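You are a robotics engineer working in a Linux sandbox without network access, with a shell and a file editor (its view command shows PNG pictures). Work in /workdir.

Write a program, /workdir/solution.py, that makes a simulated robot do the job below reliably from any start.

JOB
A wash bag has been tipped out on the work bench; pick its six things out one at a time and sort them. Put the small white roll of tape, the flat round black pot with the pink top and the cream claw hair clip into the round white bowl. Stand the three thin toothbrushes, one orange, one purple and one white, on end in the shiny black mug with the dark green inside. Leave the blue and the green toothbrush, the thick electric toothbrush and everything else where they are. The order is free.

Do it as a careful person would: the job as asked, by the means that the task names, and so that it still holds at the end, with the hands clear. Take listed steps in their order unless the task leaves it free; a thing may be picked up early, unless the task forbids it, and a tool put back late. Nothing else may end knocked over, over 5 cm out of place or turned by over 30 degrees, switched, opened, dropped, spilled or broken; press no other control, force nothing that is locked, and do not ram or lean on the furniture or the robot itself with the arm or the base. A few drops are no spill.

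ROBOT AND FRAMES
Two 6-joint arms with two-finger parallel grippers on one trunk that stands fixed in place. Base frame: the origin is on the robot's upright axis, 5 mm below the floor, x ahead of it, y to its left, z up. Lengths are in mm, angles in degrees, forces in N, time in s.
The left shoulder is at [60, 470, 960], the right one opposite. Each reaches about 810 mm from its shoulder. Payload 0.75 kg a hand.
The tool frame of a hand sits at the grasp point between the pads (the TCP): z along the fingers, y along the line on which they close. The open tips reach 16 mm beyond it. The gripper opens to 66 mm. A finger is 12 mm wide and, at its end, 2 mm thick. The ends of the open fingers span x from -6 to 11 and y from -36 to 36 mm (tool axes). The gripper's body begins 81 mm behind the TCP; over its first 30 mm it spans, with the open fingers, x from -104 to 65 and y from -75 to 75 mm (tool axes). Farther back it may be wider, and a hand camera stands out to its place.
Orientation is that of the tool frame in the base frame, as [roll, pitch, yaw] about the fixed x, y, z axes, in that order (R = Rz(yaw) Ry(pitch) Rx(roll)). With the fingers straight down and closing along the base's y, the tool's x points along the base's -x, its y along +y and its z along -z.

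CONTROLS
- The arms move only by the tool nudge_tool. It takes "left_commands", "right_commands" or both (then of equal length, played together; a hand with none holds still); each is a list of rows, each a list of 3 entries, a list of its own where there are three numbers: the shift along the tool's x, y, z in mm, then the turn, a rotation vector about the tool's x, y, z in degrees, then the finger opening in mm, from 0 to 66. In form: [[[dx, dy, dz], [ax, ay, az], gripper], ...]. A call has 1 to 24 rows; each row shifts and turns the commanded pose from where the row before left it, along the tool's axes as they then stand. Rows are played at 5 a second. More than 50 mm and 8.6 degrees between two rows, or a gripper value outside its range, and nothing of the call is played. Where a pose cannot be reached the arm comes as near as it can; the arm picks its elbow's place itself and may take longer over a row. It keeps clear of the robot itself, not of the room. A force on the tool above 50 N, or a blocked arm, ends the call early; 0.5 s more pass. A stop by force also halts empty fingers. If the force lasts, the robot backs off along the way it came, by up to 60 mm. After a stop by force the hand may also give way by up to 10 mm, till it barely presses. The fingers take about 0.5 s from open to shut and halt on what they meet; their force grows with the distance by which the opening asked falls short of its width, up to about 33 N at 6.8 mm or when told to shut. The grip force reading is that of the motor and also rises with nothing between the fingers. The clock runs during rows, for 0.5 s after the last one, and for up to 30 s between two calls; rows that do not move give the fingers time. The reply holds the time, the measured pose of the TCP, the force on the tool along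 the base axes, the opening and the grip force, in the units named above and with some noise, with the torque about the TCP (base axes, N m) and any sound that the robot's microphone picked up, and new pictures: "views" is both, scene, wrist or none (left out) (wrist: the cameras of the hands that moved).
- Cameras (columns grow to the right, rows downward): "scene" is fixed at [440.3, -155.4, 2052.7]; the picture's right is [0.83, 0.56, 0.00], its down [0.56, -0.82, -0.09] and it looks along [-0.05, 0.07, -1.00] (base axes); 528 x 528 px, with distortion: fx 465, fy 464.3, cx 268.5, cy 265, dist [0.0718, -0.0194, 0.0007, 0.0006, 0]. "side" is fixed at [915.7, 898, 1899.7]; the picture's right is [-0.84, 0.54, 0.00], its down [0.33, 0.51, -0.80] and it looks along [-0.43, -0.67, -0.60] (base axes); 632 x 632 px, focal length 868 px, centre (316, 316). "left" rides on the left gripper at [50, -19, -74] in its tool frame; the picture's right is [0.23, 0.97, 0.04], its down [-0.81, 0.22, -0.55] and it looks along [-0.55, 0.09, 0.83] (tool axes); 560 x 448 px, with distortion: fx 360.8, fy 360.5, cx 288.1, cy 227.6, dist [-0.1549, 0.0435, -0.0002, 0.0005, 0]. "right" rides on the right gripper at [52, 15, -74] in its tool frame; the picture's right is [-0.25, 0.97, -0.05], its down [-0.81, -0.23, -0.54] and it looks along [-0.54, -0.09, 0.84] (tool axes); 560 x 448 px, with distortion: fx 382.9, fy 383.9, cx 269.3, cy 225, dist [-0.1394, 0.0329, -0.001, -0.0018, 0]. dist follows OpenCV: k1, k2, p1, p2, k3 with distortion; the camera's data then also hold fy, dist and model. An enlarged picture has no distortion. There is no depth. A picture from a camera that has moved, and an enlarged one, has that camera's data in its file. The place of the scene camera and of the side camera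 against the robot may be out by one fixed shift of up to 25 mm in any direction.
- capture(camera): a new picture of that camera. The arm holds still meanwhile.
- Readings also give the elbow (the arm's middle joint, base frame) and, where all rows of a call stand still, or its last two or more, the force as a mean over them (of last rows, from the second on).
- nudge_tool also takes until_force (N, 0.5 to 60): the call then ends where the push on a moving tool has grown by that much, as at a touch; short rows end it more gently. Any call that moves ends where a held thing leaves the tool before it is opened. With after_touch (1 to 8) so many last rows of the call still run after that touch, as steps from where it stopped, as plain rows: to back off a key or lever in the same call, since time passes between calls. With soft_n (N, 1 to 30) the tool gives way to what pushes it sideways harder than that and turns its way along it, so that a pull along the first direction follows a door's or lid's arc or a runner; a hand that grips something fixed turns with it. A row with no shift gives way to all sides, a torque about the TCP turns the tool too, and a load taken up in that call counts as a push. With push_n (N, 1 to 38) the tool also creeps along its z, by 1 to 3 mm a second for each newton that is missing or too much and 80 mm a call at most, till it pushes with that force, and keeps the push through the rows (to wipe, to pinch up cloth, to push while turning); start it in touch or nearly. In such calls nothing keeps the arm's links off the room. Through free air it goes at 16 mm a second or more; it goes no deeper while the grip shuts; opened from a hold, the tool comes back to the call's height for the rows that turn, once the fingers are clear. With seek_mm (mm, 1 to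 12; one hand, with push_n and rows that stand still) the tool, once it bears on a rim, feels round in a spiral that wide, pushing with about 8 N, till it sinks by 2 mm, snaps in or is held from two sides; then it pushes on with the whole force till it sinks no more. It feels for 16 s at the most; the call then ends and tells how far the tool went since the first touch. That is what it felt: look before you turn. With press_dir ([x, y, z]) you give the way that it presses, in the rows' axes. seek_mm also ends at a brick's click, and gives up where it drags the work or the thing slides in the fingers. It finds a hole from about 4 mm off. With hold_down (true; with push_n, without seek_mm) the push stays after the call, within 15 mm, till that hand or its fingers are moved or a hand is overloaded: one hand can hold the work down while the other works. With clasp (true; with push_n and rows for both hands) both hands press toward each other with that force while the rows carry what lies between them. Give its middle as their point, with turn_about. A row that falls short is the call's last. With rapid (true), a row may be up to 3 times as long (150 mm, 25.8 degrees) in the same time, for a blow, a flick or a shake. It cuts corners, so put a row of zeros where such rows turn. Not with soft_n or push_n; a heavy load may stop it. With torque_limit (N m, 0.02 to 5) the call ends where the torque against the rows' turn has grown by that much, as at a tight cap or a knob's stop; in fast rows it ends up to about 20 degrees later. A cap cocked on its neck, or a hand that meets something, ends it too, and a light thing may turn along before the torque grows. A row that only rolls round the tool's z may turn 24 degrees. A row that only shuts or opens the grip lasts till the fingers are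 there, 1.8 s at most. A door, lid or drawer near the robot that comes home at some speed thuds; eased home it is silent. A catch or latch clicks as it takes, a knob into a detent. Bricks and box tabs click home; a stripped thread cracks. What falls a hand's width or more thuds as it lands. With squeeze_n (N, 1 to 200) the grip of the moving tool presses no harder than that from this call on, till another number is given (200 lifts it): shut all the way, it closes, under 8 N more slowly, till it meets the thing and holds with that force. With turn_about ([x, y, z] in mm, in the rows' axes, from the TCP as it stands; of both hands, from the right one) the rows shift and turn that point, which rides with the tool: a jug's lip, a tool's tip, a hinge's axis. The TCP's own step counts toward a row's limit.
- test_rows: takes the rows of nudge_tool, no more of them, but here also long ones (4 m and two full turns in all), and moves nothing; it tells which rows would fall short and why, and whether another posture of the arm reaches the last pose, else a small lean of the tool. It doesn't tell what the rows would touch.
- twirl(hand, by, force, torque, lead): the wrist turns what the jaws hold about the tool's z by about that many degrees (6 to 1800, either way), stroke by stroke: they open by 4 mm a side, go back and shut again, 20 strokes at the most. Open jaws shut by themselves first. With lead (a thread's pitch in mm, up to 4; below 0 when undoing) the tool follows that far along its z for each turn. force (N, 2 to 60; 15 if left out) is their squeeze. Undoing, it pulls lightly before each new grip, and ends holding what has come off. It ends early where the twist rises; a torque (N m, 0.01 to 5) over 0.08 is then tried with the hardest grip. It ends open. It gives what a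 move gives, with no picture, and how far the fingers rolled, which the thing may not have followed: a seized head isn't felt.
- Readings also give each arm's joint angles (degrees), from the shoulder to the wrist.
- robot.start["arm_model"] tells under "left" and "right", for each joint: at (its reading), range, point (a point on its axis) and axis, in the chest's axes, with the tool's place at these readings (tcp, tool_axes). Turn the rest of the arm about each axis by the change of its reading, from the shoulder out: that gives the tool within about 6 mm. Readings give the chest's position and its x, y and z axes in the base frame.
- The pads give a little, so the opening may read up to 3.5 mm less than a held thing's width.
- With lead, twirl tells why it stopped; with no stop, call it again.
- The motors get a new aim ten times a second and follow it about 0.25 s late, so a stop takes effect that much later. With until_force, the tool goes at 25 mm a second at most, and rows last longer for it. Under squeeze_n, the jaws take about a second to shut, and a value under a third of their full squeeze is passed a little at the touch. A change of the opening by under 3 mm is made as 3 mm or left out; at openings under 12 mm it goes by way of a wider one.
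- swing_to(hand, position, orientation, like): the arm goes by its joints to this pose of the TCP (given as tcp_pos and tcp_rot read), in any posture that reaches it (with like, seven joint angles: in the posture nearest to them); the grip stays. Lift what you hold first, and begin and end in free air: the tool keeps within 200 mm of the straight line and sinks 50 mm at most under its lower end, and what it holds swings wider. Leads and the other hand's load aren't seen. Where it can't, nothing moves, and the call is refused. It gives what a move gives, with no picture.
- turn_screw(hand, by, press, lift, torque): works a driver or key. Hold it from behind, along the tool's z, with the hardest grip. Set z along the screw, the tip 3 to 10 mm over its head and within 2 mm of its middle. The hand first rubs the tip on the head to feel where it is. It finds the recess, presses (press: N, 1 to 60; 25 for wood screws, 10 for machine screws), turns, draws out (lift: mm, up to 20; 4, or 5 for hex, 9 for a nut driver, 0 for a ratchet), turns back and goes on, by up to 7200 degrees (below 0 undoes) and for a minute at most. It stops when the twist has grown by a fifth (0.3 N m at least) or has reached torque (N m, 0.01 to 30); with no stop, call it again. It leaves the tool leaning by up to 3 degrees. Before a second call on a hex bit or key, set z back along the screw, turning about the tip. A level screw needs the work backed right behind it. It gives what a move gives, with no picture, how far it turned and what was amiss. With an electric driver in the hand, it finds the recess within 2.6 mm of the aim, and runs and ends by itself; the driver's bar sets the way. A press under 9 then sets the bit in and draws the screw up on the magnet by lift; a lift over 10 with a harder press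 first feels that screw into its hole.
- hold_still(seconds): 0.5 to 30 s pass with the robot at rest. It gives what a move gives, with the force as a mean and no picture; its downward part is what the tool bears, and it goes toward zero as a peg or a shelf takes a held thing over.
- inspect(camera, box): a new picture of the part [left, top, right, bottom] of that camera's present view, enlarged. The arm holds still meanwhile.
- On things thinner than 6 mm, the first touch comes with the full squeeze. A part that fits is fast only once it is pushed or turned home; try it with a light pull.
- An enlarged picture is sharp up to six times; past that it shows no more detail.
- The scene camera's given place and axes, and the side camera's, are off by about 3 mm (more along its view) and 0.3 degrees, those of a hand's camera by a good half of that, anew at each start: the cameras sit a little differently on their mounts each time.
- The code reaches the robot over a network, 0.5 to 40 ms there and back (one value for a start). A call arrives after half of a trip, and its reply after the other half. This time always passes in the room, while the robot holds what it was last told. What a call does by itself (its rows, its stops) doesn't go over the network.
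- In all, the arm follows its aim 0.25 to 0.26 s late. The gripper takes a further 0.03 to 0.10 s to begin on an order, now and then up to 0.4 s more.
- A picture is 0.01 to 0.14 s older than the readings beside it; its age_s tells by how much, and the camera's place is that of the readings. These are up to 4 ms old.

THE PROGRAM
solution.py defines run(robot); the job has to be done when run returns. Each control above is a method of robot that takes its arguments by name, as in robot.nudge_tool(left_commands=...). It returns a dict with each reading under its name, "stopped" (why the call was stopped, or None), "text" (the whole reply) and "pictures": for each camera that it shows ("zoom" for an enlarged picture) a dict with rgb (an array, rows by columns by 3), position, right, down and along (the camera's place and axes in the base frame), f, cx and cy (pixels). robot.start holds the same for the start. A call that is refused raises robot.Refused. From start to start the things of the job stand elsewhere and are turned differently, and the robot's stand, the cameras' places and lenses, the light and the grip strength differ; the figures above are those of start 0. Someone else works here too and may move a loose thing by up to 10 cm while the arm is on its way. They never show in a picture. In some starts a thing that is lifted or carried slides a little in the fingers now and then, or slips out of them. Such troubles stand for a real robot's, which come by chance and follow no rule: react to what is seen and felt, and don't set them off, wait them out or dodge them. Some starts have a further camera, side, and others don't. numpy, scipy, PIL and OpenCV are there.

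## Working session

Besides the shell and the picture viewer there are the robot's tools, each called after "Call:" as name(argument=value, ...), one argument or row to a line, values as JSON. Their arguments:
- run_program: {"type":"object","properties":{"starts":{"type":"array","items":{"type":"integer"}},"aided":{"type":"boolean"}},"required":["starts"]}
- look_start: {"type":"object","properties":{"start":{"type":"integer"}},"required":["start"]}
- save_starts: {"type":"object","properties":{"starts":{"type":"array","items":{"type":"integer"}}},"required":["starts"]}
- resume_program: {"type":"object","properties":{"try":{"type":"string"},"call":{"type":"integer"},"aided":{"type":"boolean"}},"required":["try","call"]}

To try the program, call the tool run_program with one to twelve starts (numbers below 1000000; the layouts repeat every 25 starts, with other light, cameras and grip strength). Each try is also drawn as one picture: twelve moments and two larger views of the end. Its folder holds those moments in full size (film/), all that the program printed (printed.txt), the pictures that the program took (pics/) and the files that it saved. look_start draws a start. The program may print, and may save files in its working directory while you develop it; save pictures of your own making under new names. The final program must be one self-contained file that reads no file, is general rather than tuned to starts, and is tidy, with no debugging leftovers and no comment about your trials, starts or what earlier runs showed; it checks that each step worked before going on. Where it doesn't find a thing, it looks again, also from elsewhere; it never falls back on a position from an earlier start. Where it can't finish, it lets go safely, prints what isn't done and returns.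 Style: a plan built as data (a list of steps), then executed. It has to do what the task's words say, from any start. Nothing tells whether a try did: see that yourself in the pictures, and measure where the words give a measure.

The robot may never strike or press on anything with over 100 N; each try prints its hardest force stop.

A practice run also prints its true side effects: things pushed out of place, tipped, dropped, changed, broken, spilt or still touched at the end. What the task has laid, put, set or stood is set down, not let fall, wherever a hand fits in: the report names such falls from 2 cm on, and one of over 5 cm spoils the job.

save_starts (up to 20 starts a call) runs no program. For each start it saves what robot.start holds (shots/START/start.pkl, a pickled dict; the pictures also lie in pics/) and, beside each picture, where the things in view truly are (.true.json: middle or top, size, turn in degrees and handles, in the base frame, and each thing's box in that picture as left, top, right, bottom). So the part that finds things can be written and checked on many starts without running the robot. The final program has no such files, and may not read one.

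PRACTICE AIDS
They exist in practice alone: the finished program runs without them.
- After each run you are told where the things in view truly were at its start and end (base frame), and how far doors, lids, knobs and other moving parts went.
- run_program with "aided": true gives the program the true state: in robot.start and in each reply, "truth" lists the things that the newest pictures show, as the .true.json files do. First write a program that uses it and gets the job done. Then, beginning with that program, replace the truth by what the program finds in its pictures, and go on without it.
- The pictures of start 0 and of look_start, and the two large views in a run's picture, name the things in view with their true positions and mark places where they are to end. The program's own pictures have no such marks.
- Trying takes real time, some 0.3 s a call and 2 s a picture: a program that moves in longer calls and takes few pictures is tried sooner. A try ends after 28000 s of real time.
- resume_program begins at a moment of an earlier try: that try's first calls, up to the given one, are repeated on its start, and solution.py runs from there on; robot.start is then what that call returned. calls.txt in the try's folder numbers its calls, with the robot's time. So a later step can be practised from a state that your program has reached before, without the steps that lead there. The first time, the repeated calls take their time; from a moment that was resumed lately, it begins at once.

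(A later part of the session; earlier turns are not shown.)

```bash
cd /workdir; sed -n 520,1040p solution.py
```

```text
def window(layer, first, shape):
    """A part of a layer, with zeros where it sticks out."""
    shift = np.float32([[1, 0, -first[1]], [0, 1, -first[0]]])
    return cv2.warpAffine(layer, shift, shape[::-1], flags=cv2.INTER_NEAREST)


def covered(view, things):
    canvas = np.zeros(view.seen.shape, np.uint8)
    for thing in things:
        for _, piece in thing.pieces():
            paint(canvas, view.cells(piece), 1)
    return canvas > 0


def contrast_kernel(mask):
    """Weights that compare a layer's mean on a mask with its mean just around it."""
    halo = grown(mask, 8) & ~binary_fill_holes(grown(mask, 1))
    return (mask / max(mask.sum(), 1) - halo / max(halo.sum(), 1)).astype(np.float32)


class Finder:
    """Looks for things by their colours, in those cells of a bench view that aren't taken."""

    def __init__(self, view, taken):
        self.view, self.free = view, (view.bench & view.seen & ~taken).astype(np.float32)

    @cached_property
    def edges(self):
        return Edges(self.view)

    def likeness(self, thing):
        """From zero to one: how well a thing's colours show at its pose, and how freely it lies there.

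        Any pale patch has the clip's colour, so its toothed outline has to show as well.
        """
        first, masks = silhouette(self.view, thing, margin=15)
        whole = np.any(list(masks.values()), axis=0)
        free = window(self.free, first, whole.shape)
        shares = [np.sum(window(self.view.colours[colour], first, whole.shape) * free * contrast_kernel(mask))
                  / max(free[mask].mean(), 0.7) for colour, mask in masks.items() if colour]
        if thing.name == 'clip':
            shares.append(ramp(self.edges.support(thing)[0], 0.5, 0.9))
        ground = window(self.view.ground, first, whole.shape)[grown(whole, 14) & ~grown(whole, 6)].mean()
        usual = 1 if thing.shape is SHAPES[thing.name][0] else 0.85 - 0.25 * ramp(abs(thing.scale - 1.02), 0.14, 0.2)
        return usual * np.prod(np.maximum(shares, 0)) ** (1 / len(shares)) * ramp(ground, -0.2, 0.6)

    def cover(self, thing, toll=0.35):
        """The area of its own colours that a thing covers, less a toll on all its area."""
        first, masks = silhouette(self.view, thing)
        return sum((window(self.view.colours[colour], first, mask.shape)[mask] - toll)
                   @ window(self.free, first, mask.shape)[mask] for colour, mask in masks.items() if colour)

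    def fitted(self, thing, scale):
        """The thing shifted, turned and, with no scale given, sized to cover its colours; with its likeness first."""
        thing, steps = replace(thing, scale=scale or thing.scale), np.array([3, 3, 4, 0 if scale else 0.05])
        for _ in range(2):
            thing = thing.nudged(*climb(lambda change: self.cover(thing.nudged(*change)), steps))
        return self.likeness(thing), thing

    def candidates(self, name, shape, count=4):
        """The likeliest rough poses of a thing anywhere on the bench."""
        def halved(image):
            return cv2.resize(image, None, fx=0.5, fy=0.5, interpolation=cv2.INTER_AREA)

        model = Thing(name, shape, pose(np.r_[self.view.eye[:2], self.view.level]))
        trials = [model.nudged(0, 0, yaw) for yaw in shape.yaws]
        trials = trials or [model.nudged(0, 0, 0, growth) for growth in (-0.1, 0, 0.1)]
        layers = {colour: halved(self.view.colours[colour] * self.free) for colour in model.colours}
        scores = []
        for trial in trials:
            shares = [cv2.filter2D(layers[colour], -1, 4 * halved(contrast_kernel(mask)))
                      for colour, mask in silhouette(self.view, trial, margin=9)[1].items() if colour]
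            scores.append(np.prod(np.maximum(shares, 0), axis=0))
        best, which = np.max(scores, axis=0) ** (1 / len(layers)), np.argmax(scores, axis=0)
        for _ in range(count):
            cell = np.unravel_index(best.argmax(), best.shape)
            if best[cell] > 0.2:
                place = self.view.point(np.multiply(cell, 2), model.height)
                yield trials[which[cell]].nudged(*(place - model.place)[:2])
            cv2.circle(best, (int(cell[1]), int(cell[0])), 12, 0, -1)

    def find(self, name, last, lenient):
        """A thing's likeness and the thing, where it last was or else anywhere; None if nothing is enough like it.

        A lenient search also takes a poor likeness, and a thing that lies on an unusual face or in glare.
        """
        scale = last.scale if last and name in CONTAINERS else None
        if last:
            yaw = np.degrees(np.arctan2(last.frame[1, 0], last.frame[0, 0]))
            score, thing = self.fitted(last.at(pose(np.r_[last.place[:2], self.view.level]) @ turn(Z, yaw)), scale)
            if score > GOOD_LIKENESS:
                return score, thing
        shapes, least = (SHAPES[name], POOR_LIKENESS) if lenient else (SHAPES[name][:1], GOOD_LIKENESS)
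        fits = [self.fitted(guess, scale) for shape in shapes for guess in self.candidates(name, shape)]
        return max(fits + [(least, None)], key=lambda fit: fit[0])

    def in_mug(self, brush, mug):
        """A brush as it leans in the mug."""
        stances = combinations(range(0, 360, 8), (0, 16, 30), (-16, -8, 0, 8, 16))
        return max(map(brush.at, standing(brush, mug, *stances, gap=0, spin=0)), key=lambda one: self.cover(one, 0.15))


def new_area(views, containers):
    """The area (mm2) in and just around a container's mouth that has changed between two views."""
    radius = int(containers[0].radius * 1.12) + (20 if containers[0].name == 'mug' else -15)
    old, new = (blur(window(view.logs, view.cells(one.place + one.height * Z) - radius, (2 * radius,) * 2), 1)
                for view, one in zip(views, containers))
    new -= np.median((views[1].logs - views[0].logs)[views[0].wood][::9], axis=0)
    nearby = np.ones((7, 7))
    change = np.maximum(new - cv2.dilate(old, nearby), cv2.erode(old, nearby) - new).max(axis=-1)
    return np.sum((change > 0.12) & (np.hypot(*(np.indices(change.shape) - radius)) < radius))


class Edges:
    """Tells how much of a thing's outline runs along edges in some pictures or views, whatever the colours."""

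    def __init__(self, *pictures):
        self.layers = []
        for picture in pictures:
            slopes = np.gradient(blur(picture.logs, 1.0), axis=(0, 1))
            seen = shrunk(picture.seen, 3).astype(np.float32)
            self.layers.append((picture, seen, [np.ascontiguousarray(slope) for slope in slopes]))

    def support(self, thing):
        """The share of the visible outline that lies on edges, and the share that is visible."""
        thing = replace(thing, shape=Shape([piece for piece in thing.shape.pieces if piece[0]]))
        backed = shown = 1e-6
        for picture, seen, slopes in self.layers:
            first, masks = silhouette(picture, thing, margin=4)
            normal = np.gradient(blur(np.any(list(masks.values()), axis=0), 0.8))
            length = np.hypot(*normal)
            on = length > 0.1
            visible = length[on] * window(seen, first, on.shape)[on] / (length.sum() + 1)
            across = sum(window(slope, first, on.shape)[on] * (part[on] / length[on])[:, None]
                         for slope, part in zip(slopes, normal))
            strength = np.square(across).sum(axis=-1)
            backed, shown = backed + visible @ (strength / (strength + 0.03 ** 2)), shown + visible.sum()
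        return backed / shown, shown

    def snapped(self, thing, reach):
        """The thing shifted by up to about that reach onto the edges."""
        def score(shift):
            return self.support(thing.nudged(*shift))[0] - 0.1 * np.sum(np.square(shift)) / reach ** 2

        steps = np.arange(-reach, reach + 0.1, 1.5)
        rough = max(np.transpose(combinations(steps, steps)), key=score)
        return thing.nudged(*(rough + climb(lambda change: score(rough + change), np.ones(2))))


# ------------------------------------------------------- where the hands are
# The readings are off by millimetres and degrees, and the scene camera by more. All places are
# therefore kept as the scene camera sees them, and a hand finds itself there by the wood's grain.

# The edges of a fingertip as the hand's camera sees them; y counts from the finger's inner face.
FINGERTIP_OUTLINE = np.array([[-8.3, 1.5, 0], [-2.6, 0, 16], [7.4, 0, 16], [7.4, 1.6, 16], [10.2, 9.6, 0]])
# Sections of a finger: z, lowest x, highest x, inner y, outer y.
FINGER_SECTIONS = np.array([[16, -2.6, 7.4, 0, 1.6], [0, -8.3, 10.2, 1, 9.6], [-33, -22, 17, 3, 25],
                            [-55, -32, 28, 4, 29]])
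ERROR_SPREAD = np.array([0.8, 0.3, 0.3, 2.5, 2, 2, 12, 12, 14])  # six joints, then the shoulder's place
SIGHTING_SPREAD = np.r_[1, 1, 1, np.radians([0.2] * 3)]
GOOD_MATCH = 0.55


def both_fingers(points, opening):
    return np.array([(points + opening / 2 * Y) * (1, side, 1) for side in (-1, 1)])


def mount_error(pictures, opening):
    """How far a hand's camera sits from its given place, from the fingertips in pictures in the tool frame.

    A finger stands out only against something bright, so each counts by the picture that shows it best.
    """
    def contrast(errors, lights, width):
        pixels = pictures[0].project(edges - np.asarray(errors)[..., None, None, None, :])
        along = pixels[..., -1:, :, :, :] - pixels[..., :1, :, :, :]
        outward = along[..., ::-1] * [[[-1, 1]], [[1, -1]]] / np.linalg.norm(along, axis=-1, keepdims=True)
        outside, inside = (np.moveaxis(pixels + reach * outward, -1, 0)[::-1] for reach in (width, -width))
        steps = [map_coordinates(light, outside, order=1) - map_coordinates(light, inside, order=1)
                 for light in lights]
        return np.mean(np.tanh(np.divide(steps, 80)) * (2, 1, 0.3, 2), axis=(-1, -3)).max(axis=0).mean(axis=-1)

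    corners = both_fingers(FINGERTIP_OUTLINE, opening)
    edges = np.linspace(corners[:, :-1], corners[:, 1:], 12)[1:-1]
    soft, sharp = ([blur(picture.data['rgb'].mean(axis=-1), sigma) for picture in pictures] for sigma in (1.5, 0.8))
    trials = np.transpose(combinations(np.arange(-6, 7.0), np.arange(-6, 7.0), np.arange(-10, 11.0)))
    rough = trials[contrast(trials, soft, 3).argmax()]
    return rough + climb(lambda change: contrast(rough + change, sharp, 1.2), np.full(3, 0.7))


def finger_pieces(opening):
    """Points that span each finger, with a margin, in the tool frame."""
    corners = np.array([[[x, y, z] for x in (x0 - 2, x1 + 2) for y in (y0 - 2, y1 + 2)]
                        for z, x0, x1, y0, y1 in FINGER_SECTIONS])
    return list(both_fingers(np.linspace(corners[:-1], corners[1:], 12).reshape(-1, 3), opening))


def masked(picture, tool, pieces):
    """A picture with the pixels marked that some convex pieces of a tool hide."""
    hidden = np.zeros(picture.data['rgb'].shape[:2], np.uint8)
    for piece in pieces:
        paint(hidden, picture.cells(apply(tool, piece)), 1)
    return replace(picture, hidden=hidden)


class GrainMatcher:
    """Finds the pose from which a hand's picture shows the same wood grain as the bench view."""

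    def __init__(self, bench, picture):
        self.bench, self.picture = bench, picture
        points = bench.points[::8, ::8]
        near = np.linalg.norm(points - picture.eye, axis=-1) < 120 + 1.4 * (picture.eye[2] - bench.level)
        points = points[picture.colours_at(points)[1] & near & bench.wood[::8, ::8]][:, :2]
        self.area = (points.min(axis=0) - 16, points.max(axis=0) + 16) if len(points) > 30 else None

    def hand_grain(self, frame, cell):
        view = TopView([replace(self.picture, frame=frame)], self.bench.level, self.area, cell)
        logs = blur(view.logs, 0.8)
        slope = np.hypot(cv2.Sobel(logs, -1, 1, 0), cv2.Sobel(logs, -1, 0, 1)).mean(axis=-1) / 8
        smooth = shrunk(view.seen & (slope < 0.05), 3 - cell)
        return view, view.grain(smooth, 1), smooth

    def bench_grain(self, cell, margin=0):
        first = (self.area[0] - self.bench.corner).astype(int) - margin * cell
        shape = tuple((self.area[1] - self.area[0]).astype(int) + 2 * margin * cell)
        return [np.ascontiguousarray(window(layer, first, shape)[::cell, ::cell])
                for layer in (self.bench.grains[cell], self.bench.wood.astype(np.float32))]

    def slid(self, frame, reach):
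        """The level shift of a pose, within reach, that matches best; with its score."""
        margin = int(reach // 2)
        _, grain, smooth = self.hand_grain(frame, 2)
        wanted, wood = self.bench_grain(2, margin)
        overlap = cv2.matchTemplate(wood, smooth.astype(np.float32), cv2.TM_CCORR)
        scores = cv2.matchTemplate(wanted, grain, cv2.TM_CCORR) / np.sqrt(np.abs(overlap) + 50)
        shift = 2 * (np.array(np.unravel_index(scores.argmax(), scores.shape)) - margin)
        return scores.max(), displaced(frame, np.r_[shift, 0, 0, 0, 0])

    def refined(self, frame, cell, rounds):
        """The pose improved on all six axes by Gauss-Newton steps; with its correlation first."""
        wanted, wood = self.bench_grain(cell)
        for _ in range(rounds):
            view, grain, smooth = self.hand_grain(frame, cell)
            used = shrunk(smooth & (wood > 0), 1)
            if used.sum() * cell ** 2 < 1500:
                return 0.0, frame
            slope = np.stack([g[used] for g in np.gradient((grain + wanted) / 2, cell)], axis=-1)
            rays = view.points[used] - view.eye
            slope = np.c_[slope, -np.sum(slope * rays[:, :2], axis=1) / rays[:, 2]]
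            slope = np.c_[slope, np.cross(rays, slope)]
            miss = (grain - wanted)[used]
            weighted = slope.T / (1 + miss ** 2)
            curvature = weighted @ slope + np.diag([0.01] * 3 + [100] * 3)
            step = 1.6 * np.linalg.solve(curvature, weighted @ miss)
            frame = displaced(frame, step)
            if np.abs(step[:3]).max() < 0.04 * cell:
                break
        return np.corrcoef(grain[used], wanted[used])[0, 1], frame

    def search(self, guesses, reach):
        """The best match near any of the guessed poses."""
        if self.area is None:
            return 0.0, guesses[0]
        starts = sorted((self.slid(guess, reach) for guess in guesses), key=lambda start: -start[0])
        best = max((self.refined(frame, 2, 20) for _, frame in starts[:4]), key=lambda match: match[0])
        best = self.refined(self.slid(best[1], 12)[1], 2, 20)
        return self.refined(best[1], 1, 12)


def calibrate(arms, eye, free_scale):
    """Fit each arm's joint offsets and shoulder shift to its sightings.

    A wrong bench level scales all that the scene camera sees about its eye. With free_scale that
    factor is fitted too, taken out of the sightings and returned.
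    """
    def rescaled(tools, unknowns):
        return pose(eye + (tools[:, :3, 3] - eye) * (1 + unknowns[-1] * scale_spread), tools[:, :3, :3])

    def misses(unknowns):
        parts = [unknowns]
        for arm, errors in zip(arms, unknowns[:-1].reshape(-1, 9) * ERROR_SPREAD):
            joints, tools = map(np.array, zip(*arm.sightings))
            expected = forward(SHOULDERS[arm.side] + errors[6:], joints + errors[:6])
            miss = difference(rescaled(tools, unknowns), expected) / SIGHTING_SPREAD
            parts.append(np.ravel(miss / (1 + np.square(miss).sum(axis=1, keepdims=True) / 12) ** 0.3))
        return np.concatenate(parts)

    arms, scale_spread = [arm for arm in arms if arm.sightings], 0.1 * free_scale
    unknowns = least_squares(misses, np.r_[np.ravel([arm.errors / ERROR_SPREAD for arm in arms]), 0]).x
    for arm, errors in zip(arms, unknowns[:-1].reshape(-1, 9) * ERROR_SPREAD):
        joints, tools = map(np.array, zip(*arm.sightings))
        arm.errors, arm.sightings = errors, list(zip(joints, rescaled(tools, unknowns)))
    return 1 + unknowns[-1] * scale_spread


# ---------------------------------------------------------------------- arms

WIDE_OPEN = 66
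EMPTY_GRIP = 2.5  # shut fingers that read less than this hold nothing
SHOULDER = np.eye(6)[1]
RESTING_LAG, LIFTING_LAG = 0.6, 2.8  # degrees by which the shoulder hangs under its aim
BORNE = 14  # friction alone doesn't keep a hand this far above its aim
MIRROR = {'left': np.array([-1, 1, 1, -1, 1, -1]), 'right': np.ones(6)}
PARKED = np.array([-25.0, -27, 97, 0, 108, 0])
LOOKOUTS = np.array([[42.0, 13, 52, 0, 103, 0], [30, -5, 75, 0, 106, 0], [38, 2, 72, 0, 80, 140],
                     [12, -10, 84, 25, 92, 110]])
# The x, y and z ranges of the rail, the two cameras and the motor housing, in the tool frame.
HAND_BOXES = [((-40, 15), (-75, 75), (-100, -76)), ((42, 65), (-30, 30), (-86, -62)),
              ((-112, -62), (-22, 22), (-123, -98)), ((-25, 25), (-25, 25), (-210, -190))]


class Trouble(Exception):
    """Something did not go as planned; the bench has to be looked at anew."""


class Arm:
    """One arm, moved in joint space. Joints are as the motors read them, poses as they truly are."""

    def __init__(self, robot, side):
        self.robot, self.side = robot, side
        self.parked, self.lookouts = PARKED * MIRROR[side], LOOKOUTS * MIRROR[side]
        self.errors, self.sightings, self.mount = np.zeros(9), [], None
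        self.take_in(robot.start)
        self.aim, self.grip = self.joints, WIDE_OPEN

    def take_in(self, reply):
        rotation = Rotation.from_euler('xyz', reply[f'{self.side}_tcp_rot'], degrees=True)
        self.reading = pose(reply[f'{self.side}_tcp_pos'], rotation.as_matrix())
        self.joints = inverse(SHOULDERS[self.side], self.reading)
        self.opening, self.grip_force = reply[f'{self.side}_opening'], reply[f'{self.side}_gripper_force']

    def tool_at(self, joints):
        return forward(SHOULDERS[self.side] + self.errors[6:], joints + self.errors[:6])

    def joints_for(self, tool):
        return inverse(SHOULDERS[self.side] + self.errors[6:], tool) - self.errors[:6]

    @property
    def tool(self):
        return self.tool_at(self.joints)

    def play(self, rows, **options):
        try:
            reply = self.robot.nudge_tool(**{f'{self.side}_commands': rows}, **options)
        except self.robot.Refused as refusal:
            raise Trouble(f'a move of the {self.side} arm was refused: {refusal}') from refusal
        self.take_in(reply)
        if reply['stopped'] or 'out of reach' in reply['text']:
            self.aim = self.joints
            raise Trouble(reply['stopped'] or f'the {self.side} arm fell short')
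        return reply

    def still_rows(self, count):
        return [[[0, 0, 0], [0, 0, 0], float(self.grip)]] * count

    def follow(self, waypoints, pace=1.0):
        """Go through joint waypoints; a pace of one is as fast as rows may be."""
        path = [self.aim]
        for waypoint in waypoints:
            tools = forward(np.zeros(3), np.linspace(path[-1], waypoint, 21))
            rates = 20 * np.linalg.norm(difference(tools[1:], tools[:-1]).reshape(-1, 2, 3), axis=-1)
            path.extend(np.linspace(path[-1], waypoint, int(np.max(rates / (45, np.radians(8.3))) / pace) + 2)[1:])
        tools = forward(np.zeros(3), np.array(path))
        steps = difference(np.linalg.inv(tools[:-1]) @ tools[1:], pose())
        rows = [[step[:3].tolist(), np.degrees(step[3:]).tolist(), float(self.grip)] for step in steps]
        for first in range(0, len(rows), 24):
            self.play(rows[first:first + 24])
            self.aim = path[min(first + 24, len(rows))]

    def miss(self, tool, point=PAD):
        """The shift that would bring a point of the hand to where a tool pose has it."""
        return (tool - self.tool)[:3] @ np.r_[point, 1]

    def creep(self, tool, above=0.0, tolerance=1.5, rounds=1, point=PAD):
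        """Bring a point to where a tool pose has it, or above, against the joints' sag and friction.

        The tolerance holds along the line on which the fingers close; across it is twice as wide.
        """
        for _ in range(rounds):
            shift = self.miss(tool, point) + above * Z
            if np.linalg.norm(shift @ tool[:3, :3] / (2, 1, 2)) > tolerance:
                self.follow([shifted(self.aim, shift, point)], pace=0.35)

    def lower(self, tool, heights, point):
        """Go down through some heights to a tool pose, but no farther once something bears the hand."""
        for height, tolerance in [(height, 1.5) for height in heights] + [(0, 1.5), (0, 3.5)]:
            if self.tool[2, 3] < self.tool_at(self.aim)[2, 3] + BORNE:
                self.creep(tool, height, tolerance, point=point)

    def relax(self):
        """Aim at where the hand is, so that it no longer presses on anything."""
        self.follow([self.joints - RESTING_LAG * SHOULDER])

    def lift(self, *shifts):
        """Make some shifts in a row. The shoulder takes the weight first, or the hand would dip."""
        path = [self.joints - LIFTING_LAG * SHOULDER]
        for shift in shifts:
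            path.append(shifted(path[-1], shift))
        self.follow(path, pace=0.33)

    def set_grip(self, opening, **options):
        self.grip = min(opening, WIDE_OPEN)
        self.play(self.still_rows(2), **options)

    def snapshot(self):
        """A picture of the hand's camera, posed in the tool frame."""
        picture = Picture.of(self.play(self.still_rows(1), views='wrist')['pictures'][self.side])
        return replace(picture, frame=np.linalg.inv(self.reading) @ picture.frame)

    def posed(self, snapshot, joints):
        """A snapshot posed where it was taken, with the fingers masked out."""
        return masked(Picture(snapshot.data, self.tool_at(joints) @ self.mount), self.tool_at(joints),
                      finger_pieces(self.opening))

    def without_hand(self, picture):
        """Another camera's picture with this hand masked out."""
        rail, front, back, motor = (np.transpose(combinations(*box)) for box in HAND_BOXES)
        stem = motor + 110 * Z
        wrist = np.vstack([motor * 1.5, stem * (1.5, 1.5, 1)])
        pieces = [rail, np.vstack([front, stem]), np.vstack([back, stem]), wrist]
        return masked(picture, self.tool, finger_pieces(self.opening) + pieces)

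    def sight(self, match, joints, leeway=np.inf):
        """Keep a grain match as a sighting of the tool, if it is good and near enough to what was expected."""
        tool = match[1] @ np.linalg.inv(self.mount)
        surprise = np.linalg.norm(difference(tool, self.tool_at(joints)) / SIGHTING_SPREAD)
        kept = match[0] > GOOD_MATCH and surprise < leeway
        if kept:
            self.sightings.append((joints, tool))
        return kept


# ----------------------------------------------------------------- obstacles

GAPS = np.array([0, 2, 4, 6, 10, 16, 24, 34])


def gripper_points(opening):
    """Points on the gripper, and the gap that each should keep."""
    z = np.array([16, 8, 0, -10, -22, -36, -55])
    x0, x1, y0, y1 = (np.interp(-z, -FINGER_SECTIONS[:, 0], column) for column in FINGER_SECTIONS.T[1:])
    finger = np.vstack([np.c_[x, y1, z] for x in (x0, x1)] + [np.c_[x, y0, z][2::2] for x in (x0, x1)])
    boxes = [np.transpose(combinations(*(np.linspace(low, high, (high - low) // 26 + 2) for low, high in box)))
             for box in HAND_BOXES]
    points = np.vstack([*both_fingers(finger, min(opening, WIDE_OPEN)), *boxes])
    return points, np.interp(-points[:, 2], (-16, 76), (6, 28))


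def clutter_cells(view, things):
    """The cells that show neither wood nor any of the things."""
    clutter = view.seen & shrunk(view.bench, 8) & ~view.wood & ~grown(covered(view, things), 8)
    return grown(shrunk(grown(clutter, 1), 5), 2)


def clutter_heights(view, clutter):
    """How tall the things that aren't part of the job may be, on a 2 mm grid.

    Each is taken to be a column no taller than its outline allows; yellow ones are flat.
    """
    count, labels = cv2.connectedComponents(clutter.astype(np.uint8))
    yellow = grown(shrunk(view.colours['yellow'] > 0.5, 2), 18)
    girth = cv2.distanceTransform((clutter & ~yellow).astype(np.uint8), cv2.DIST_L2, 3)
    limit = np.minimum(6 * np.array(maximum(girth, labels, range(count))), 175)[labels]
    limit = np.where(yellow, 45, limit)[::2, ::2]
    heights, upright = np.zeros(limit.shape, np.float32), clutter[::2, ::2].copy()
    for height in range(5, 180, 10):
        heights[upright] = height + 5
        upright[upright] = view.sample(clutter.astype(np.float32), view.points[::2, ::2][upright] + height * Z) > 0.5
        upright &= limit > height
    return heights


class Terrain:
    """The heights of all that stands on the bench, on a 2 mm grid, widened by each of the GAPS."""

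    def __init__(self, view, clutter, things):
        self.corner, self.level = view.corner, view.level
        self.heights = np.zeros_like(clutter)
        for thing in things:
            cloud = thing.cloud()
            np.maximum.at(self.heights, self.index(cloud), cloud[:, 2] - view.level)
        self.heights = np.maximum(cv2.morphologyEx(self.heights, cv2.MORPH_CLOSE, np.ones((3, 3))), clutter)
        discs = [round_kernel(gap // 2) for gap in GAPS.tolist()]
        solid = np.where(self.heights > 0, self.heights, -6)
        self.widened = np.stack([cv2.dilate(solid, disc) for disc in discs], axis=-1) + GAPS.astype(np.float32)
        self.roomy = shrunk(view.bench & view.seen, 40)[::2, ::2] & (self.widened[..., -2] < GAPS[-2])

    def index(self, points):
        cells = np.round((points[..., :2] - self.corner) / 2).astype(int).clip(0, np.subtract(self.heights.shape, 1))
        return cells[..., 0], cells[..., 1]

    def crowding(self, frames, points, wanted):
        """For each pose of some points: zero if all keep their gaps, one at a touch, more the deeper they hit."""
        result = np.zeros(len(frames))
        for first in range(0, len(frames), 2000):
            placed = apply(frames[first:first + 2000], points)
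            over = (placed[..., 2:] - self.level).astype(np.float32) - self.widened[self.index(placed)]
            clear = np.sum(over > 0, axis=-1)
            each = np.where(clear, ramp(GAPS[clear - 1], wanted, 0), 1.1 + 0.6 * ramp(over[..., 0], 0, -30))
            result[first:first + 2000] = each.max(axis=-1) + 0.2 * each.mean(axis=-1)
        return result


def route(arm, terrain, goal, load=np.empty((0, 3))):
    """Waypoints to the goal joints: up by the shoulder, across as low as is safe, and down again."""
    points = np.vstack([gripper_points(max(arm.grip, arm.opening))[0], load])
    rise, fall = combinations(*[(0, 2, 4, 6, 9, 12, 16, 20, 25, 30, 37, 45)] * 2)
    up, down = arm.aim - np.outer(rise, SHOULDER), goal - np.outer(fall, SHOULDER)
    tools = pose(-12 * Z) @ arm.tool_at(np.linspace(up, down, 30))
    crowding = terrain.crowding(tools.reshape(-1, 4, 4), points, GAPS[-1]).reshape(30, -1).max(axis=0)
    too_far_back = np.minimum(up[:, 1], down[:, 1]) < JOINT_LOW[1]
    best = np.argmin((rise + fall) / 2 + tools[..., 2, 3].max(axis=0) / 8 + 300 * crowding + 1000 * too_far_back)
    return [up[best], down[best], goal]


# ------------------------------------------------------------ choosing a move

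RELAY_COST = 3.0
AWKWARD, HOPELESS = 10.0, 32.0
HEAP = 38  # two flat things on the bowl's floor; nothing is let go from higher up
```

```bash
cd /workdir && sed -n 1040,1551p solution.py
```

```text
@dataclass
class Grasps:
    """Ways to take a thing, each with its cost, the thing's width there and the opening to come with."""
    approaches: np.ndarray  # tool poses in the thing's frame before the fingers close
    frames: np.ndarray  # the same once they have closed
    costs: np.ndarray
    widths: np.ndarray
    openings: np.ndarray


@dataclass
class Move:
    """One arm takes a thing by a grasp and sets it down: in its container, or on the bench on the way there."""
    cost: float
    arm: Arm
    thing: Thing
    approach: np.ndarray
    grasp: np.ndarray
    width: float
    opening: float
    goal: np.ndarray
    container: Thing = None


def grasps_for(thing):
    holds = np.array([astuple(hold) for hold in thing.shape.holds])
    if thing.shape.yaws:
        hold, yaw, pitch, roll = combinations(range(len(holds)), (0, 180), range(-54, 55, 9), (-10, 0, 10))
    else:
        hold, yaw, pitch, roll = combinations(range(len(holds)), range(0, 360, 15), range(-45, 46, 15), [0])
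    x, tip, widths, play, costs, pad, skew = (holds[hold] * thing.scale ** np.array([1, 1, 1, 0, 0, 1, 0])).T
    openings = np.minimum(widths + 2 * play, WIDE_OPEN)
    frames = turn(Z, yaw) @ turn(X, roll) @ turn(Y, 180 + pitch) @ pose(-PAD)
    lowest = apply(frames, FINGERTIP_OUTLINE)[..., 2].min(axis=1) - np.abs(frames[:, 2, 1]) * openings / 2
    slant = np.square(pitch / 50) ** 2 if thing.name in BRUSHES else np.square(pitch / 40)
    costs = costs + slant + np.square(roll / 12) + ramp(pitch, 0, -90)
    pinches = pose(np.outer(x, X) + np.outer(np.maximum(tip - lowest, pad), Z))
    return Grasps(pinches @ turn(Z, skew) @ frames, pinches @ frames, costs, widths, openings)


def bowl_goals(thing, bowl, terrain):
    """Poses on the bowl's floor or on what lies there; low ones by the wall leave room for more."""
    room = max(0.56 * bowl.radius - thing.radius, 8)
    spots = np.vstack([np.zeros(3), circle(room, count=8), circle(room + 9, count=8)])
    tips = np.concatenate([turn(X, (0, -18, 18)), turn(Y, (-18, 18))])
    spot, yaw, tip = combinations(range(len(spots)), range(0, 360, 30), range(len(tips)))
    frames = pose(bowl.place + spots[spot]) @ turn(Z, yaw) @ tips[tip]
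    points = apply(frames, thing.at(pose()).cloud(8))
    ground = np.maximum(terrain.heights[terrain.index(points)], FLOOR)
    rise = np.max(terrain.level + ground - points[..., 2], axis=1) + 1
    costs = (rise - FLOOR) / 10 + 0.6 * (spot == 0) + 0.5 * (tip > 0)
    return pose(np.outer(np.minimum(rise, HEAP), Z)) @ frames, costs


def mug_goals(brush, mug, terrain):
    """Poses with the foot just above the mug's floor and the handle close to the rim that it is to lean on."""
    heading, back, aside, spin = combinations(range(0, 360, 20), (-6, 6, 16), (-18, -9, 0, 9, 18), (-40, 0, 40))
    frames = pose(4 * Z) @ standing(brush, mug, heading, back, aside, gap=10, spin=spin)
    crowding = terrain.crowding(frames, brush.at(pose()).cloud(15), 8)
    return frames, 2 * crowding ** 2 + np.square(spin / 60) + np.square(np.hypot(back, aside) / 26)


def bench_goals(thing, terrain):
    """Poses on bare wood, well away from the bench's edge and from other things."""
    x, y, yaw = combinations(range(300, 601, 35), range(-500, 301, 40), range(0, 360, 30))
    frames = pose(np.c_[x, y, np.full(len(x), terrain.level + 1)]) @ turn(Z, yaw)
    return frames[terrain.roomy[terrain.index(apply(frames, thing.at(pose()).cloud(15)[::3]))].all(axis=1)]


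def efforts(arm, terrain, frames, grasps, opening, bound=HOPELESS):
    """The cost of holding a thing at each pose (rows) by each grasp (columns); infinite past the bound."""
    result = np.full((len(frames), len(grasps)), np.inf)
    points, gaps = gripper_points(opening)
    on_finger = points[:, 2] >= FINGER_SECTIONS[-1, 0]
    for rows in np.array_split(np.arange(len(frames)), len(frames) // 40 + 1):
        tools = frames[rows, None] @ grasps
        joints = arm.joints_for(tools)
        slack = np.minimum(joints - JOINT_LOW, JOINT_HIGH - joints).min(axis=-1)
        costs = 1.5 * ramp(slack, 12, 0) ** 2 + np.square(joints[..., 3] / 90)
        hopeful = (slack > 0) & (costs <= np.broadcast_to(bound, result.shape)[rows])
        fingers, body = (terrain.crowding(tools[hopeful], points[part], gaps[part]) for part in (on_finger, ~on_finger))
        costs[hopeful] += 8 * np.maximum(fingers, body) ** 3 + 16 * body ** 8
        result[rows] = np.where(hopeful, costs, np.inf)
    return result


def pick_costs(arm, terrain, thing, grasps, failures):
    """The cost of each grasp where the thing lies, with the fingers open and shut; more if it has failed."""
    tools = thing.frame @ grasps.approaches
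    costs = grasps.costs + np.square(tools[:, 2, 1] / 0.3)
    for both in set(zip(grasps.widths, grasps.openings)):
        alike = (grasps.widths == both[0]) & (grasps.openings == both[1])
        costs[alike] += np.maximum(*(efforts(arm, terrain, pose()[None], tools[alike], one)[0] for one in both))
    for failure in failures:
        costs += 3 * ramp(np.linalg.norm(difference(tools, failure) / np.repeat((30, 0.7), 3), axis=1), 1, 0)
    return costs


def choose_move(thing, container, arms, terrain, failures):
    """The cheapest next move: straight into the container, or to a place from which that is easy."""
    def cheapest(arm, ends, frames, into):
        totals = picks[arm] + ends
        end, k = np.unravel_index(totals.argmin(), totals.shape)
        return Move(totals.min(), arm, thing, grasps.approaches[k], grasps.frames[k], grasps.widths[k],
                    grasps.openings[k], frames[end], into)

    grasps = grasps_for(thing)
    opening = grasps.openings.max()
    goals, goal_costs = (mug_goals if container.name == 'mug' else bowl_goals)(thing, container, terrain)
    bound = 4 + goal_costs.min() - goal_costs[:, None] - grasps.costs / 2
    picks, finishes, moves = {}, {}, []
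    for arm in arms:
        ends = goal_costs[:, None] + efforts(arm, terrain, goals, grasps.frames, opening, bound)
        picks[arm], finishes[arm] = pick_costs(arm, terrain, thing, grasps, failures), grasps.costs + ends.min(axis=0)
        moves.append(cheapest(arm, ends, goals, container))
    spots = bench_goals(thing, terrain)
    least = RELAY_COST + np.min(list(picks.values())) + np.min(list(finishes.values()))
    if len(spots) and least < min(move.cost for move in moves):
        visits = {arm: efforts(arm, terrain, spots, grasps.frames, opening, 1.0) for arm in arms}
        onward = np.min([visits[arm] + finishes[arm] for arm in arms], axis=(0, 2))
        onward += RELAY_COST + np.linalg.norm(spots[:, :3, 3] - thing.place, axis=1) / 400
        moves += [cheapest(arm, visits[arm] + onward[:, None], spots, None) for arm in arms]
    best = min(moves, key=lambda move: move.cost)
    if best.cost > HOPELESS:
        print(f'there is no safe way to bring the {thing.name} to the {container.name}')
        return None
    return best


def choose_rest(move, terrain):
    """A begun move changed to put its thing down again: on free wood nearby, or else where it came from."""
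    spots = np.concatenate([[move.thing.frame], bench_goals(move.thing, terrain)])
    costs = efforts(move.arm, terrain, spots, move.grasp[None], move.opening)[:, 0]
    costs[0] += RELAY_COST
    best = np.argmin(costs + np.linalg.norm(spots[:, :3, 3] - move.arm.tool[:3, 3], axis=1) / 400)
    return replace(move, goal=spots[best], container=None)


# ------------------------------------------------------------------ the plan

@dataclass(frozen=True)
class Step:
    thing: str
    container: str
    after: str = None  # a thing that may lie on this one


PLAN = [
    Step('tape', 'bowl'),
    Step('pot', 'bowl'),
    Step('clip', 'bowl'),
    Step('orange toothbrush', 'mug', after='tape'),
    Step('purple toothbrush', 'mug', after='tape'),
    Step('white toothbrush', 'mug', after='tape'),
]
PASSES = 4
MOVES_PER_STEP = 5
HOVER = 50
LETTING_GO = 12  # how much wider than a thing the fingers open, at least, to let it go
SQUEEZES = {'clip': 6}  # a harder grip would force its jaws open


class Bench:
    """What is where, as the newest view of the scene camera shows it."""

    def __init__(self, view):
        self.view = view
        self.loose = {}  # things that stand on the bench, by name
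        self.stored = {}  # things that were seen to arrive in their containers
        self.last = {}  # every thing as it was last seen or let go
        self.recognised = set()  # things that have been seen too clearly to be among the strangers
        self.strangers = np.zeros(view.seen.shape, bool)  # cells of things that aren't part of the job
        self.update(view, None)
        self.strangers = grown(clutter_cells(view, self.things()), 6)

    def things(self, without=None):
        return [thing for name, thing in {**self.loose, **self.stored}.items() if name != without]

    def terrain(self, without=None):
        return Terrain(self.view, self.clutter, self.things(without))

    def update(self, view, handled):
        """Take in a new view; only the thing that was handled since the last one can have got into a container."""
        old_view, before = self.view, dict(self.last)
        self.view, self.loose = view, {}
        self.strangers &= ~view.wood
        for name in SHAPES:
            if name not in self.stored:
                self.look_for(name, view, lenient=name in CONTAINERS)
        off_bench = {handled, *self.stored} - self.loose.keys()
        for step in PLAN:
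            if step.thing in off_bench and step.container in before and step.container in self.loose:
                self.look_into(self.loose[step.container], before[step.thing], before[step.container], old_view)
        for name in sorted(SHAPES, key=lambda name: name in self.stored):
            if name not in self.loose:
                self.look_for(name, view, lenient=name not in self.stored)
        self.even_out_brushes()
        self.rest_tape()
        self.last.update({**self.loose, **self.stored})
        self.clutter = clutter_heights(view, clutter_cells(view, self.things()))

    def look_for(self, name, view, lenient=False):
        """Note a thing as loose if a view shows it on the bench."""
        taken = grown(covered(view, self.things(without=name)), 1) | (self.strangers & (name in self.recognised))
        if name == 'mug' and name in self.last:
            taken |= np.max([view.colours[colour] for colour in ('orange', 'purple', 'white')], axis=0) > 0.5
        if name == 'tape':
            taken &= view.colours['hollow'] < 0.5
        likeness, thing = Finder(view, taken).find(name, self.last.get(name), lenient)
        if thing and self.has_room_for(thing):
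            self.loose[name] = self.last[name] = thing
            self.stored.pop(name, None)
            if likeness > GOOD_LIKENESS and name not in self.recognised:
                self.recognised.add(name)
                self.strangers &= ~grown(covered(self.view, [thing]), 16)

    def has_room_for(self, thing):
        """A thing can't lie where the mug stands, or where the scene camera sees bare wood."""
        mug, cloud = self.last.get('mug'), thing.cloud(8)
        if mug and thing.name != 'mug' and np.linalg.norm((cloud - mug.place)[:, :2], axis=1).min() < 0.75 * mug.radius:
            return False
        return self.view.sample(self.view.wood.astype(np.float32), cloud).mean() < 0.5

    def even_out_brushes(self):
        """The brushes are equally long; one that looks short has a hidden or faint foot."""
        brushes = [self.loose[name] for name in BRUSHES if name in self.loose]
        for brush in brushes:
            whole = replace(brush, scale=max(brush.scale, np.median([other.scale for other in brushes])))
            self.loose[brush.name] = whole.at(brush.frame @ pose((brush.radius - whole.radius) * X))

    def rest_tape(self):
        """Raise and tilt the tape onto the brushes under it."""
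        view, tape = self.view, self.loose.get('tape')
        if tape and not tape.shape.yaws:
            brushes = [self.loose[name] for name in BRUSHES if name in self.loose]
            rise = resting(tape, view.level, brushes).place[2] - view.level
            place = view.point(view.cells(tape.place + tape.height * Z), tape.height + rise)
            self.loose['tape'] = resting(tape.at(pose(place)), view.level, brushes)

    def look_into(self, container, thing, old_container, old_view):
        """A thing that has left the bench is stored once something new shows in its container."""
        arrived = thing.name not in self.stored
        if arrived and new_area((old_view, self.view), (old_container, container)) < 600:
            return
        if container.name == 'mug':
            lying = [other for other in self.loose.values() if other is not container]
            thing = Finder(self.view, covered(self.view, lying) | self.strangers).in_mug(thing, container)
        elif arrived:
            others = [other for name, other in self.stored.items() if name not in BRUSHES]
            inside = np.linalg.norm((thing.place - container.place)[:2]) < 0.7 * container.radius
            thing = resting(thing if inside else thing.at(container.frame), self.view.level + FLOOR, others)
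        else:
            thing = thing.nudged(*(container.place - old_container.place)[:2])
        self.stored[thing.name] = thing

    def keep_off(self, thing):
        """Treat the surroundings of a thing that has been moved as taken, till the next view."""
        row, column = (thing.place[:2] - self.view.corner) / 2
        near = 2 * np.hypot(*(np.indices(self.clutter.shape).T - (row, column)).T) < thing.radius + 100
        self.clutter[near] = np.maximum(self.clutter[near], 1.7 * thing.height)


class Job:
    def __init__(self, robot):
        self.robot = robot
        self.scene = Picture.of(robot.start['pictures']['scene'])
        self.arms = [Arm(robot, side) for side in SHOULDERS]
        self.bench = None
        self.carrying = None  # the move whose thing is in the fingers
        self.failures = []  # tool poses of the grasps that led to trouble
        self.doubts = []  # places where a close look did not show what was expected

    def is_done(self, step):
        return self.bench is not None and step.thing in self.bench.stored

    # Looking

    def pixels_for(self, length):
        """About how many of the scene camera's pixels a length on the bench spans."""
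        return length * self.scene.data['f'] / (self.scene.eye[2] - np.mean(LEVEL_RANGE))

    def zoom(self, corner, size):
        corner = np.clip(corner, 0, np.array(self.scene.data['rgb'].shape[1::-1]) - 1 - size)
        box = np.r_[corner, corner + size].astype(int).tolist()
        return Picture.of(self.robot.inspect(camera='scene', box=box)['pictures']['zoom'])

    def scene_tiles(self):
        """Enlarged pictures of the scene camera that cover the work area."""
        pixels = self.scene.project(np.transpose(combinations(range(260, 780, 20), range(-640, 520, 20), LEVEL_RANGE)))
        pixels = pixels[((pixels > 0) & (pixels < self.scene.data['rgb'].shape[1::-1])).all(axis=1)]
        size = self.pixels_for(400)
        edges = [np.linspace(low, high - size, int((high - low) / (size - 6)) + 1)
                 for low, high in zip(pixels.min(axis=0), pixels.max(axis=0))]
        return [self.zoom(corner, size) for corner in np.transpose(combinations(*edges))
                if ((pixels > corner) & (pixels < corner + size)).all(axis=1).sum() > 10]

    def get_bearings(self):
        """Find the bench's level and how far off each arm's readings and camera are."""
        for arm in self.arms:
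            arm.follow([arm.parked])
        tiles = self.scene_tiles()
        view = BenchView(tiles, np.mean(LEVEL_RANGE))
        for arm in self.arms:
            looks = []
            for joints in arm.lookouts:
                arm.follow([joints])
                looks.append((arm.snapshot(), arm.joints))
            arm.follow([arm.parked])
            arm.mount = pose(mount_error([snapshot for snapshot, _ in looks], arm.opening)) @ looks[0][0].frame
            for tilt in np.radians([(0, 0), (0, 0), (3.5, 0), (-3.5, 0), (0, 3.5), (0, -3.5)]):
                for look in list(looks):
                    if self.locate_roughly(arm, view, *look, tilt):
                        looks = [other for other in looks if other is not look]
                        depth = (view.eye[2] - view.level) * calibrate(self.arms, view.eye, free_scale=True)
                        view = BenchView(tiles, view.eye[2] - depth)
        if not any(arm.sightings for arm in self.arms):
            raise Trouble('neither hand could find its place over the bench')
        self.arms = [arm for arm in self.arms if arm.sightings]
        self.bench = Bench(view)

    def locate_roughly(self, arm, view, snapshot, joints, tilt):
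        """Match a snapshot whose pose is hardly known yet; tells whether that worked."""
        picture = arm.posed(snapshot, joints)
        ray = (picture.eye - view.eye) / (picture.eye - view.eye)[2]
        rises = (-14, 0, 14) if any(other.sightings for other in self.arms) else range(-98, 99, 14)
        yaws = np.radians((-2, 0, 2) if arm.sightings else range(-6, 7, 2))
        guesses = [displaced(picture.frame, np.r_[rise * ray, tilt, yaw]) for rise in rises for yaw in yaws]
        return arm.sight(GrainMatcher(view, picture).search(guesses, 60), joints)

    def survey(self, handled):
        self.bench.update(BenchView(self.scene_tiles(), self.bench.view.level, self.bench.view.bench), handled)

    def close_look(self, arm):
        """A picture of the hand's camera, which also improves what is known of the arm's errors."""
        snapshot = arm.snapshot()
        picture = arm.posed(snapshot, arm.joints)
        if arm.sight(GrainMatcher(self.bench.view, picture).search([picture.frame], 8), arm.joints, leeway=10):
            calibrate([arm], self.scene.eye, free_scale=False)
        return arm.posed(snapshot, arm.joints)

    def look_around(self, name):
        """Look with the hands' cameras for a thing that the scene camera doesn't show."""
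        bench = self.bench
        for arm in self.arms:
            arm.grip = WIDE_OPEN
            for joints in arm.lookouts:
                if name not in bench.loose:
                    arm.follow([joints])
                    bench.look_for(name, BenchView([self.close_look(arm)], bench.view.level, bench.view.bench))
            self.clear_hands()

    def confirmed(self, thing, pictures, least):
        """The thing as close pictures show it, or None if they don't tell; it is trouble if its outline is missing."""
        edges = Edges(*pictures)
        snapped = edges.snapped(thing, 4.5)
        support, visible = edges.support(snapped)
        seen_again = any(np.linalg.norm(thing.place - place) < 8 for place in self.doubts)
        if (least - support) * visible > 0.05 and not seen_again:
            self.doubts.append(thing.place)
            self.bench.keep_off(thing)
            raise Trouble(f'the {thing.name} is no longer where it was')
        return snapped if visible > 0.2 and support > 0.6 else None

    def confirmed_under(self, arm, container):
        """The same for a container that a hand is over."""
        size = self.pixels_for(300)
        overhead = self.zoom(self.scene.project(container.place + container.height * Z) - size / 2, size)
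        return self.confirmed(container, [self.close_look(arm), arm.without_hand(overhead)], least=0.68)

    # Acting

    def pick(self, move):
        """Take a move's thing and lift it."""
        arm = move.arm
        arm.grip = move.opening
        hover = shifted(arm.joints_for(move.thing.frame @ move.approach), HOVER * Z)
        arm.follow(route(arm, self.bench.terrain(), hover))
        thing = self.confirmed(move.thing, [self.close_look(arm)], least=0.53) or move.thing
        tool = thing.frame @ move.approach
        over_top = thing.place[2] + thing.height + 8 - (tool @ pose(PAD))[2, 3]
        arm.creep(tool, over_top, tolerance=min((move.opening - move.width) / 8, 1.5), rounds=4)
        arm.creep(tool, above=4)
        arm.creep(tool, tolerance=1.2, rounds=3)
        if np.linalg.norm(arm.miss(tool)) > 7:
            raise Trouble(f'the fingers did not get down beside the {thing.name}')
        self.carrying = move
        arm.set_grip(0, squeeze_n=SQUEEZES.get(thing.name, 200))
        if not EMPTY_GRIP < arm.opening < move.opening - 2:
            self.let_go()
            raise Trouble(f'the fingers did not close on the {thing.name}')
        self.carrying = replace(move, thing=thing, grasp=move.grasp @ pose(-arm.miss(tool) @ tool[:3, :3] * (1, 0, 1)))
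        arm.lift(HOVER * Z)

    def put(self, move):
        """Carry a move's thing over its goal, set it down there and let go."""
        arm, thing, container, tool = move.arm, move.thing, move.container, move.goal @ move.grasp
        held, width = thing.at(np.linalg.inv(move.grasp)), arm.opening
        on_end = container is not None and thing.name in BRUSHES
        point = held.frame[:3] @ (-held.radius, 0, 4.5, 1) if on_end else PAD
        above = container.height + (40 if on_end else 20) if container else HOVER
        hover = shifted(arm.joints_for(tool), above * Z, point)
        arm.follow(route(arm, self.bench.terrain(without=thing.name), hover, held.cloud(15)[::3]), pace=0.8)
        if arm.opening < (width - 2 if on_end else EMPTY_GRIP):
            raise Trouble(f'the {thing.name} has slipped in the fingers')
        hidden = container and not self.confirmed_under(arm, container)
        arm.creep(tool, above - 18, tolerance=3, rounds=2, point=point)
        attempt(lambda: arm.lower(tool, np.arange(10, above - 30, 40 if on_end else 20)[::-1], point))
        if container:
            depth = container.place[2] + container.height - apply(arm.tool, held.cloud(8))[:, 2].min()
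            if np.linalg.norm(arm.miss(tool, point)) > (38 if depth > 8 else 15):
                raise Trouble(f'the {thing.name} did not get down into the {container.name}')
        if hidden:
            self.confirmed_under(arm, container)
        self.bench.last[thing.name] = thing.at(arm.tool @ held.frame)
        self.let_go()

    def let_go(self):
        """Open the fingers till they press on nothing; draw them back along themselves, then up."""
        arm = self.carrying.arm
        arm.relax()
        arm.set_grip(max(self.carrying.opening, arm.opening + LETTING_GO))
        while arm.grip_force > 1.5 and arm.grip < WIDE_OPEN:
            arm.set_grip(arm.grip + LETTING_GO)
        self.carrying = None
        arm.lift(5 * Z - 40 * arm.tool[:3, 2], 35 * Z)

    def make(self, move):
        self.pick(move)
        self.put(self.carrying)

    def clear_hands(self):
        """Set down whatever is still held, and take the arms out of the way."""
        move = self.carrying
        if move:
            move.arm.set_grip(0)
            if move.arm.opening > EMPTY_GRIP:
                self.put(choose_rest(move, self.bench.terrain(without=move.thing.name)))
            self.carrying = None
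        for arm in self.arms:
            if not np.allclose(arm.aim, arm.parked):
                arm.follow(route(arm, self.bench.terrain(), arm.parked))

    def give_up(self):
        """Lower whatever is still held onto what lies under it, and let go there."""
        move = self.carrying
        if move:
            held = move.thing.at(move.arm.tool @ np.linalg.inv(move.grasp))
            gap = held.cloud(8)[:, 2].min() - self.bench.view.level
            attempt(lambda: move.arm.lower(pose(-gap * Z) @ move.arm.tool, np.arange(10, gap, 20)[::-1], PAD))
            attempt(self.let_go)

    def next_move(self, step):
        """The move that brings a step's thing into its container or nearer to it, if there is one."""
        for name in (step.thing, step.container):
            if name not in self.bench.loose:
                attempt(lambda: self.look_around(name))
            if name not in self.bench.loose:
                print(f'the {name} is not in sight')
                return None
        return choose_move(self.bench.loose[step.thing], self.bench.loose[step.container], self.arms,
                           self.bench.terrain(without=step.thing), self.failures)

    def carry_out(self, step, choosy):
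        """Work on a step till a fresh view shows it done, or no move is left.

        When choosy, an awkward move is put off: clearing the other things may make room for a better one.
        """
        for _ in range(MOVES_PER_STEP):
            if self.is_done(step) or (choosy and step.after in self.bench.loose):
                return
            move = self.next_move(step)
            if choosy and move and move.cost > AWKWARD:
                return
            if move and not attempt(lambda: self.make(move)):
                self.failures.append(move.thing.frame @ move.approach)
            insist(self.clear_hands)
            self.survey(handled=move and step.thing)
            if not move:
                return


def attempt(action):
    """Do something and tell whether it went without trouble."""
    try:
        action()
    except Trouble as trouble:
        print(trouble)
        return False
    return True


def insist(action):
    """Do something without which the job can't go on; the trouble of the last try is passed on."""
    if not any(attempt(action) for _ in range(3)):
        action()


def run(robot):
    job = Job(robot)
    try:
        insist(job.get_bearings)
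        for number in range(PASSES):
            for step in PLAN:
                job.carry_out(step, choosy=number == 0)
    except (Trouble, robot.Refused) as trouble:
        print(f'giving up: {trouble}')
        job.give_up()
    for step in PLAN:
        if not job.is_done(step):
            print(f'not done: the {step.thing} is not in the {step.container}')
```

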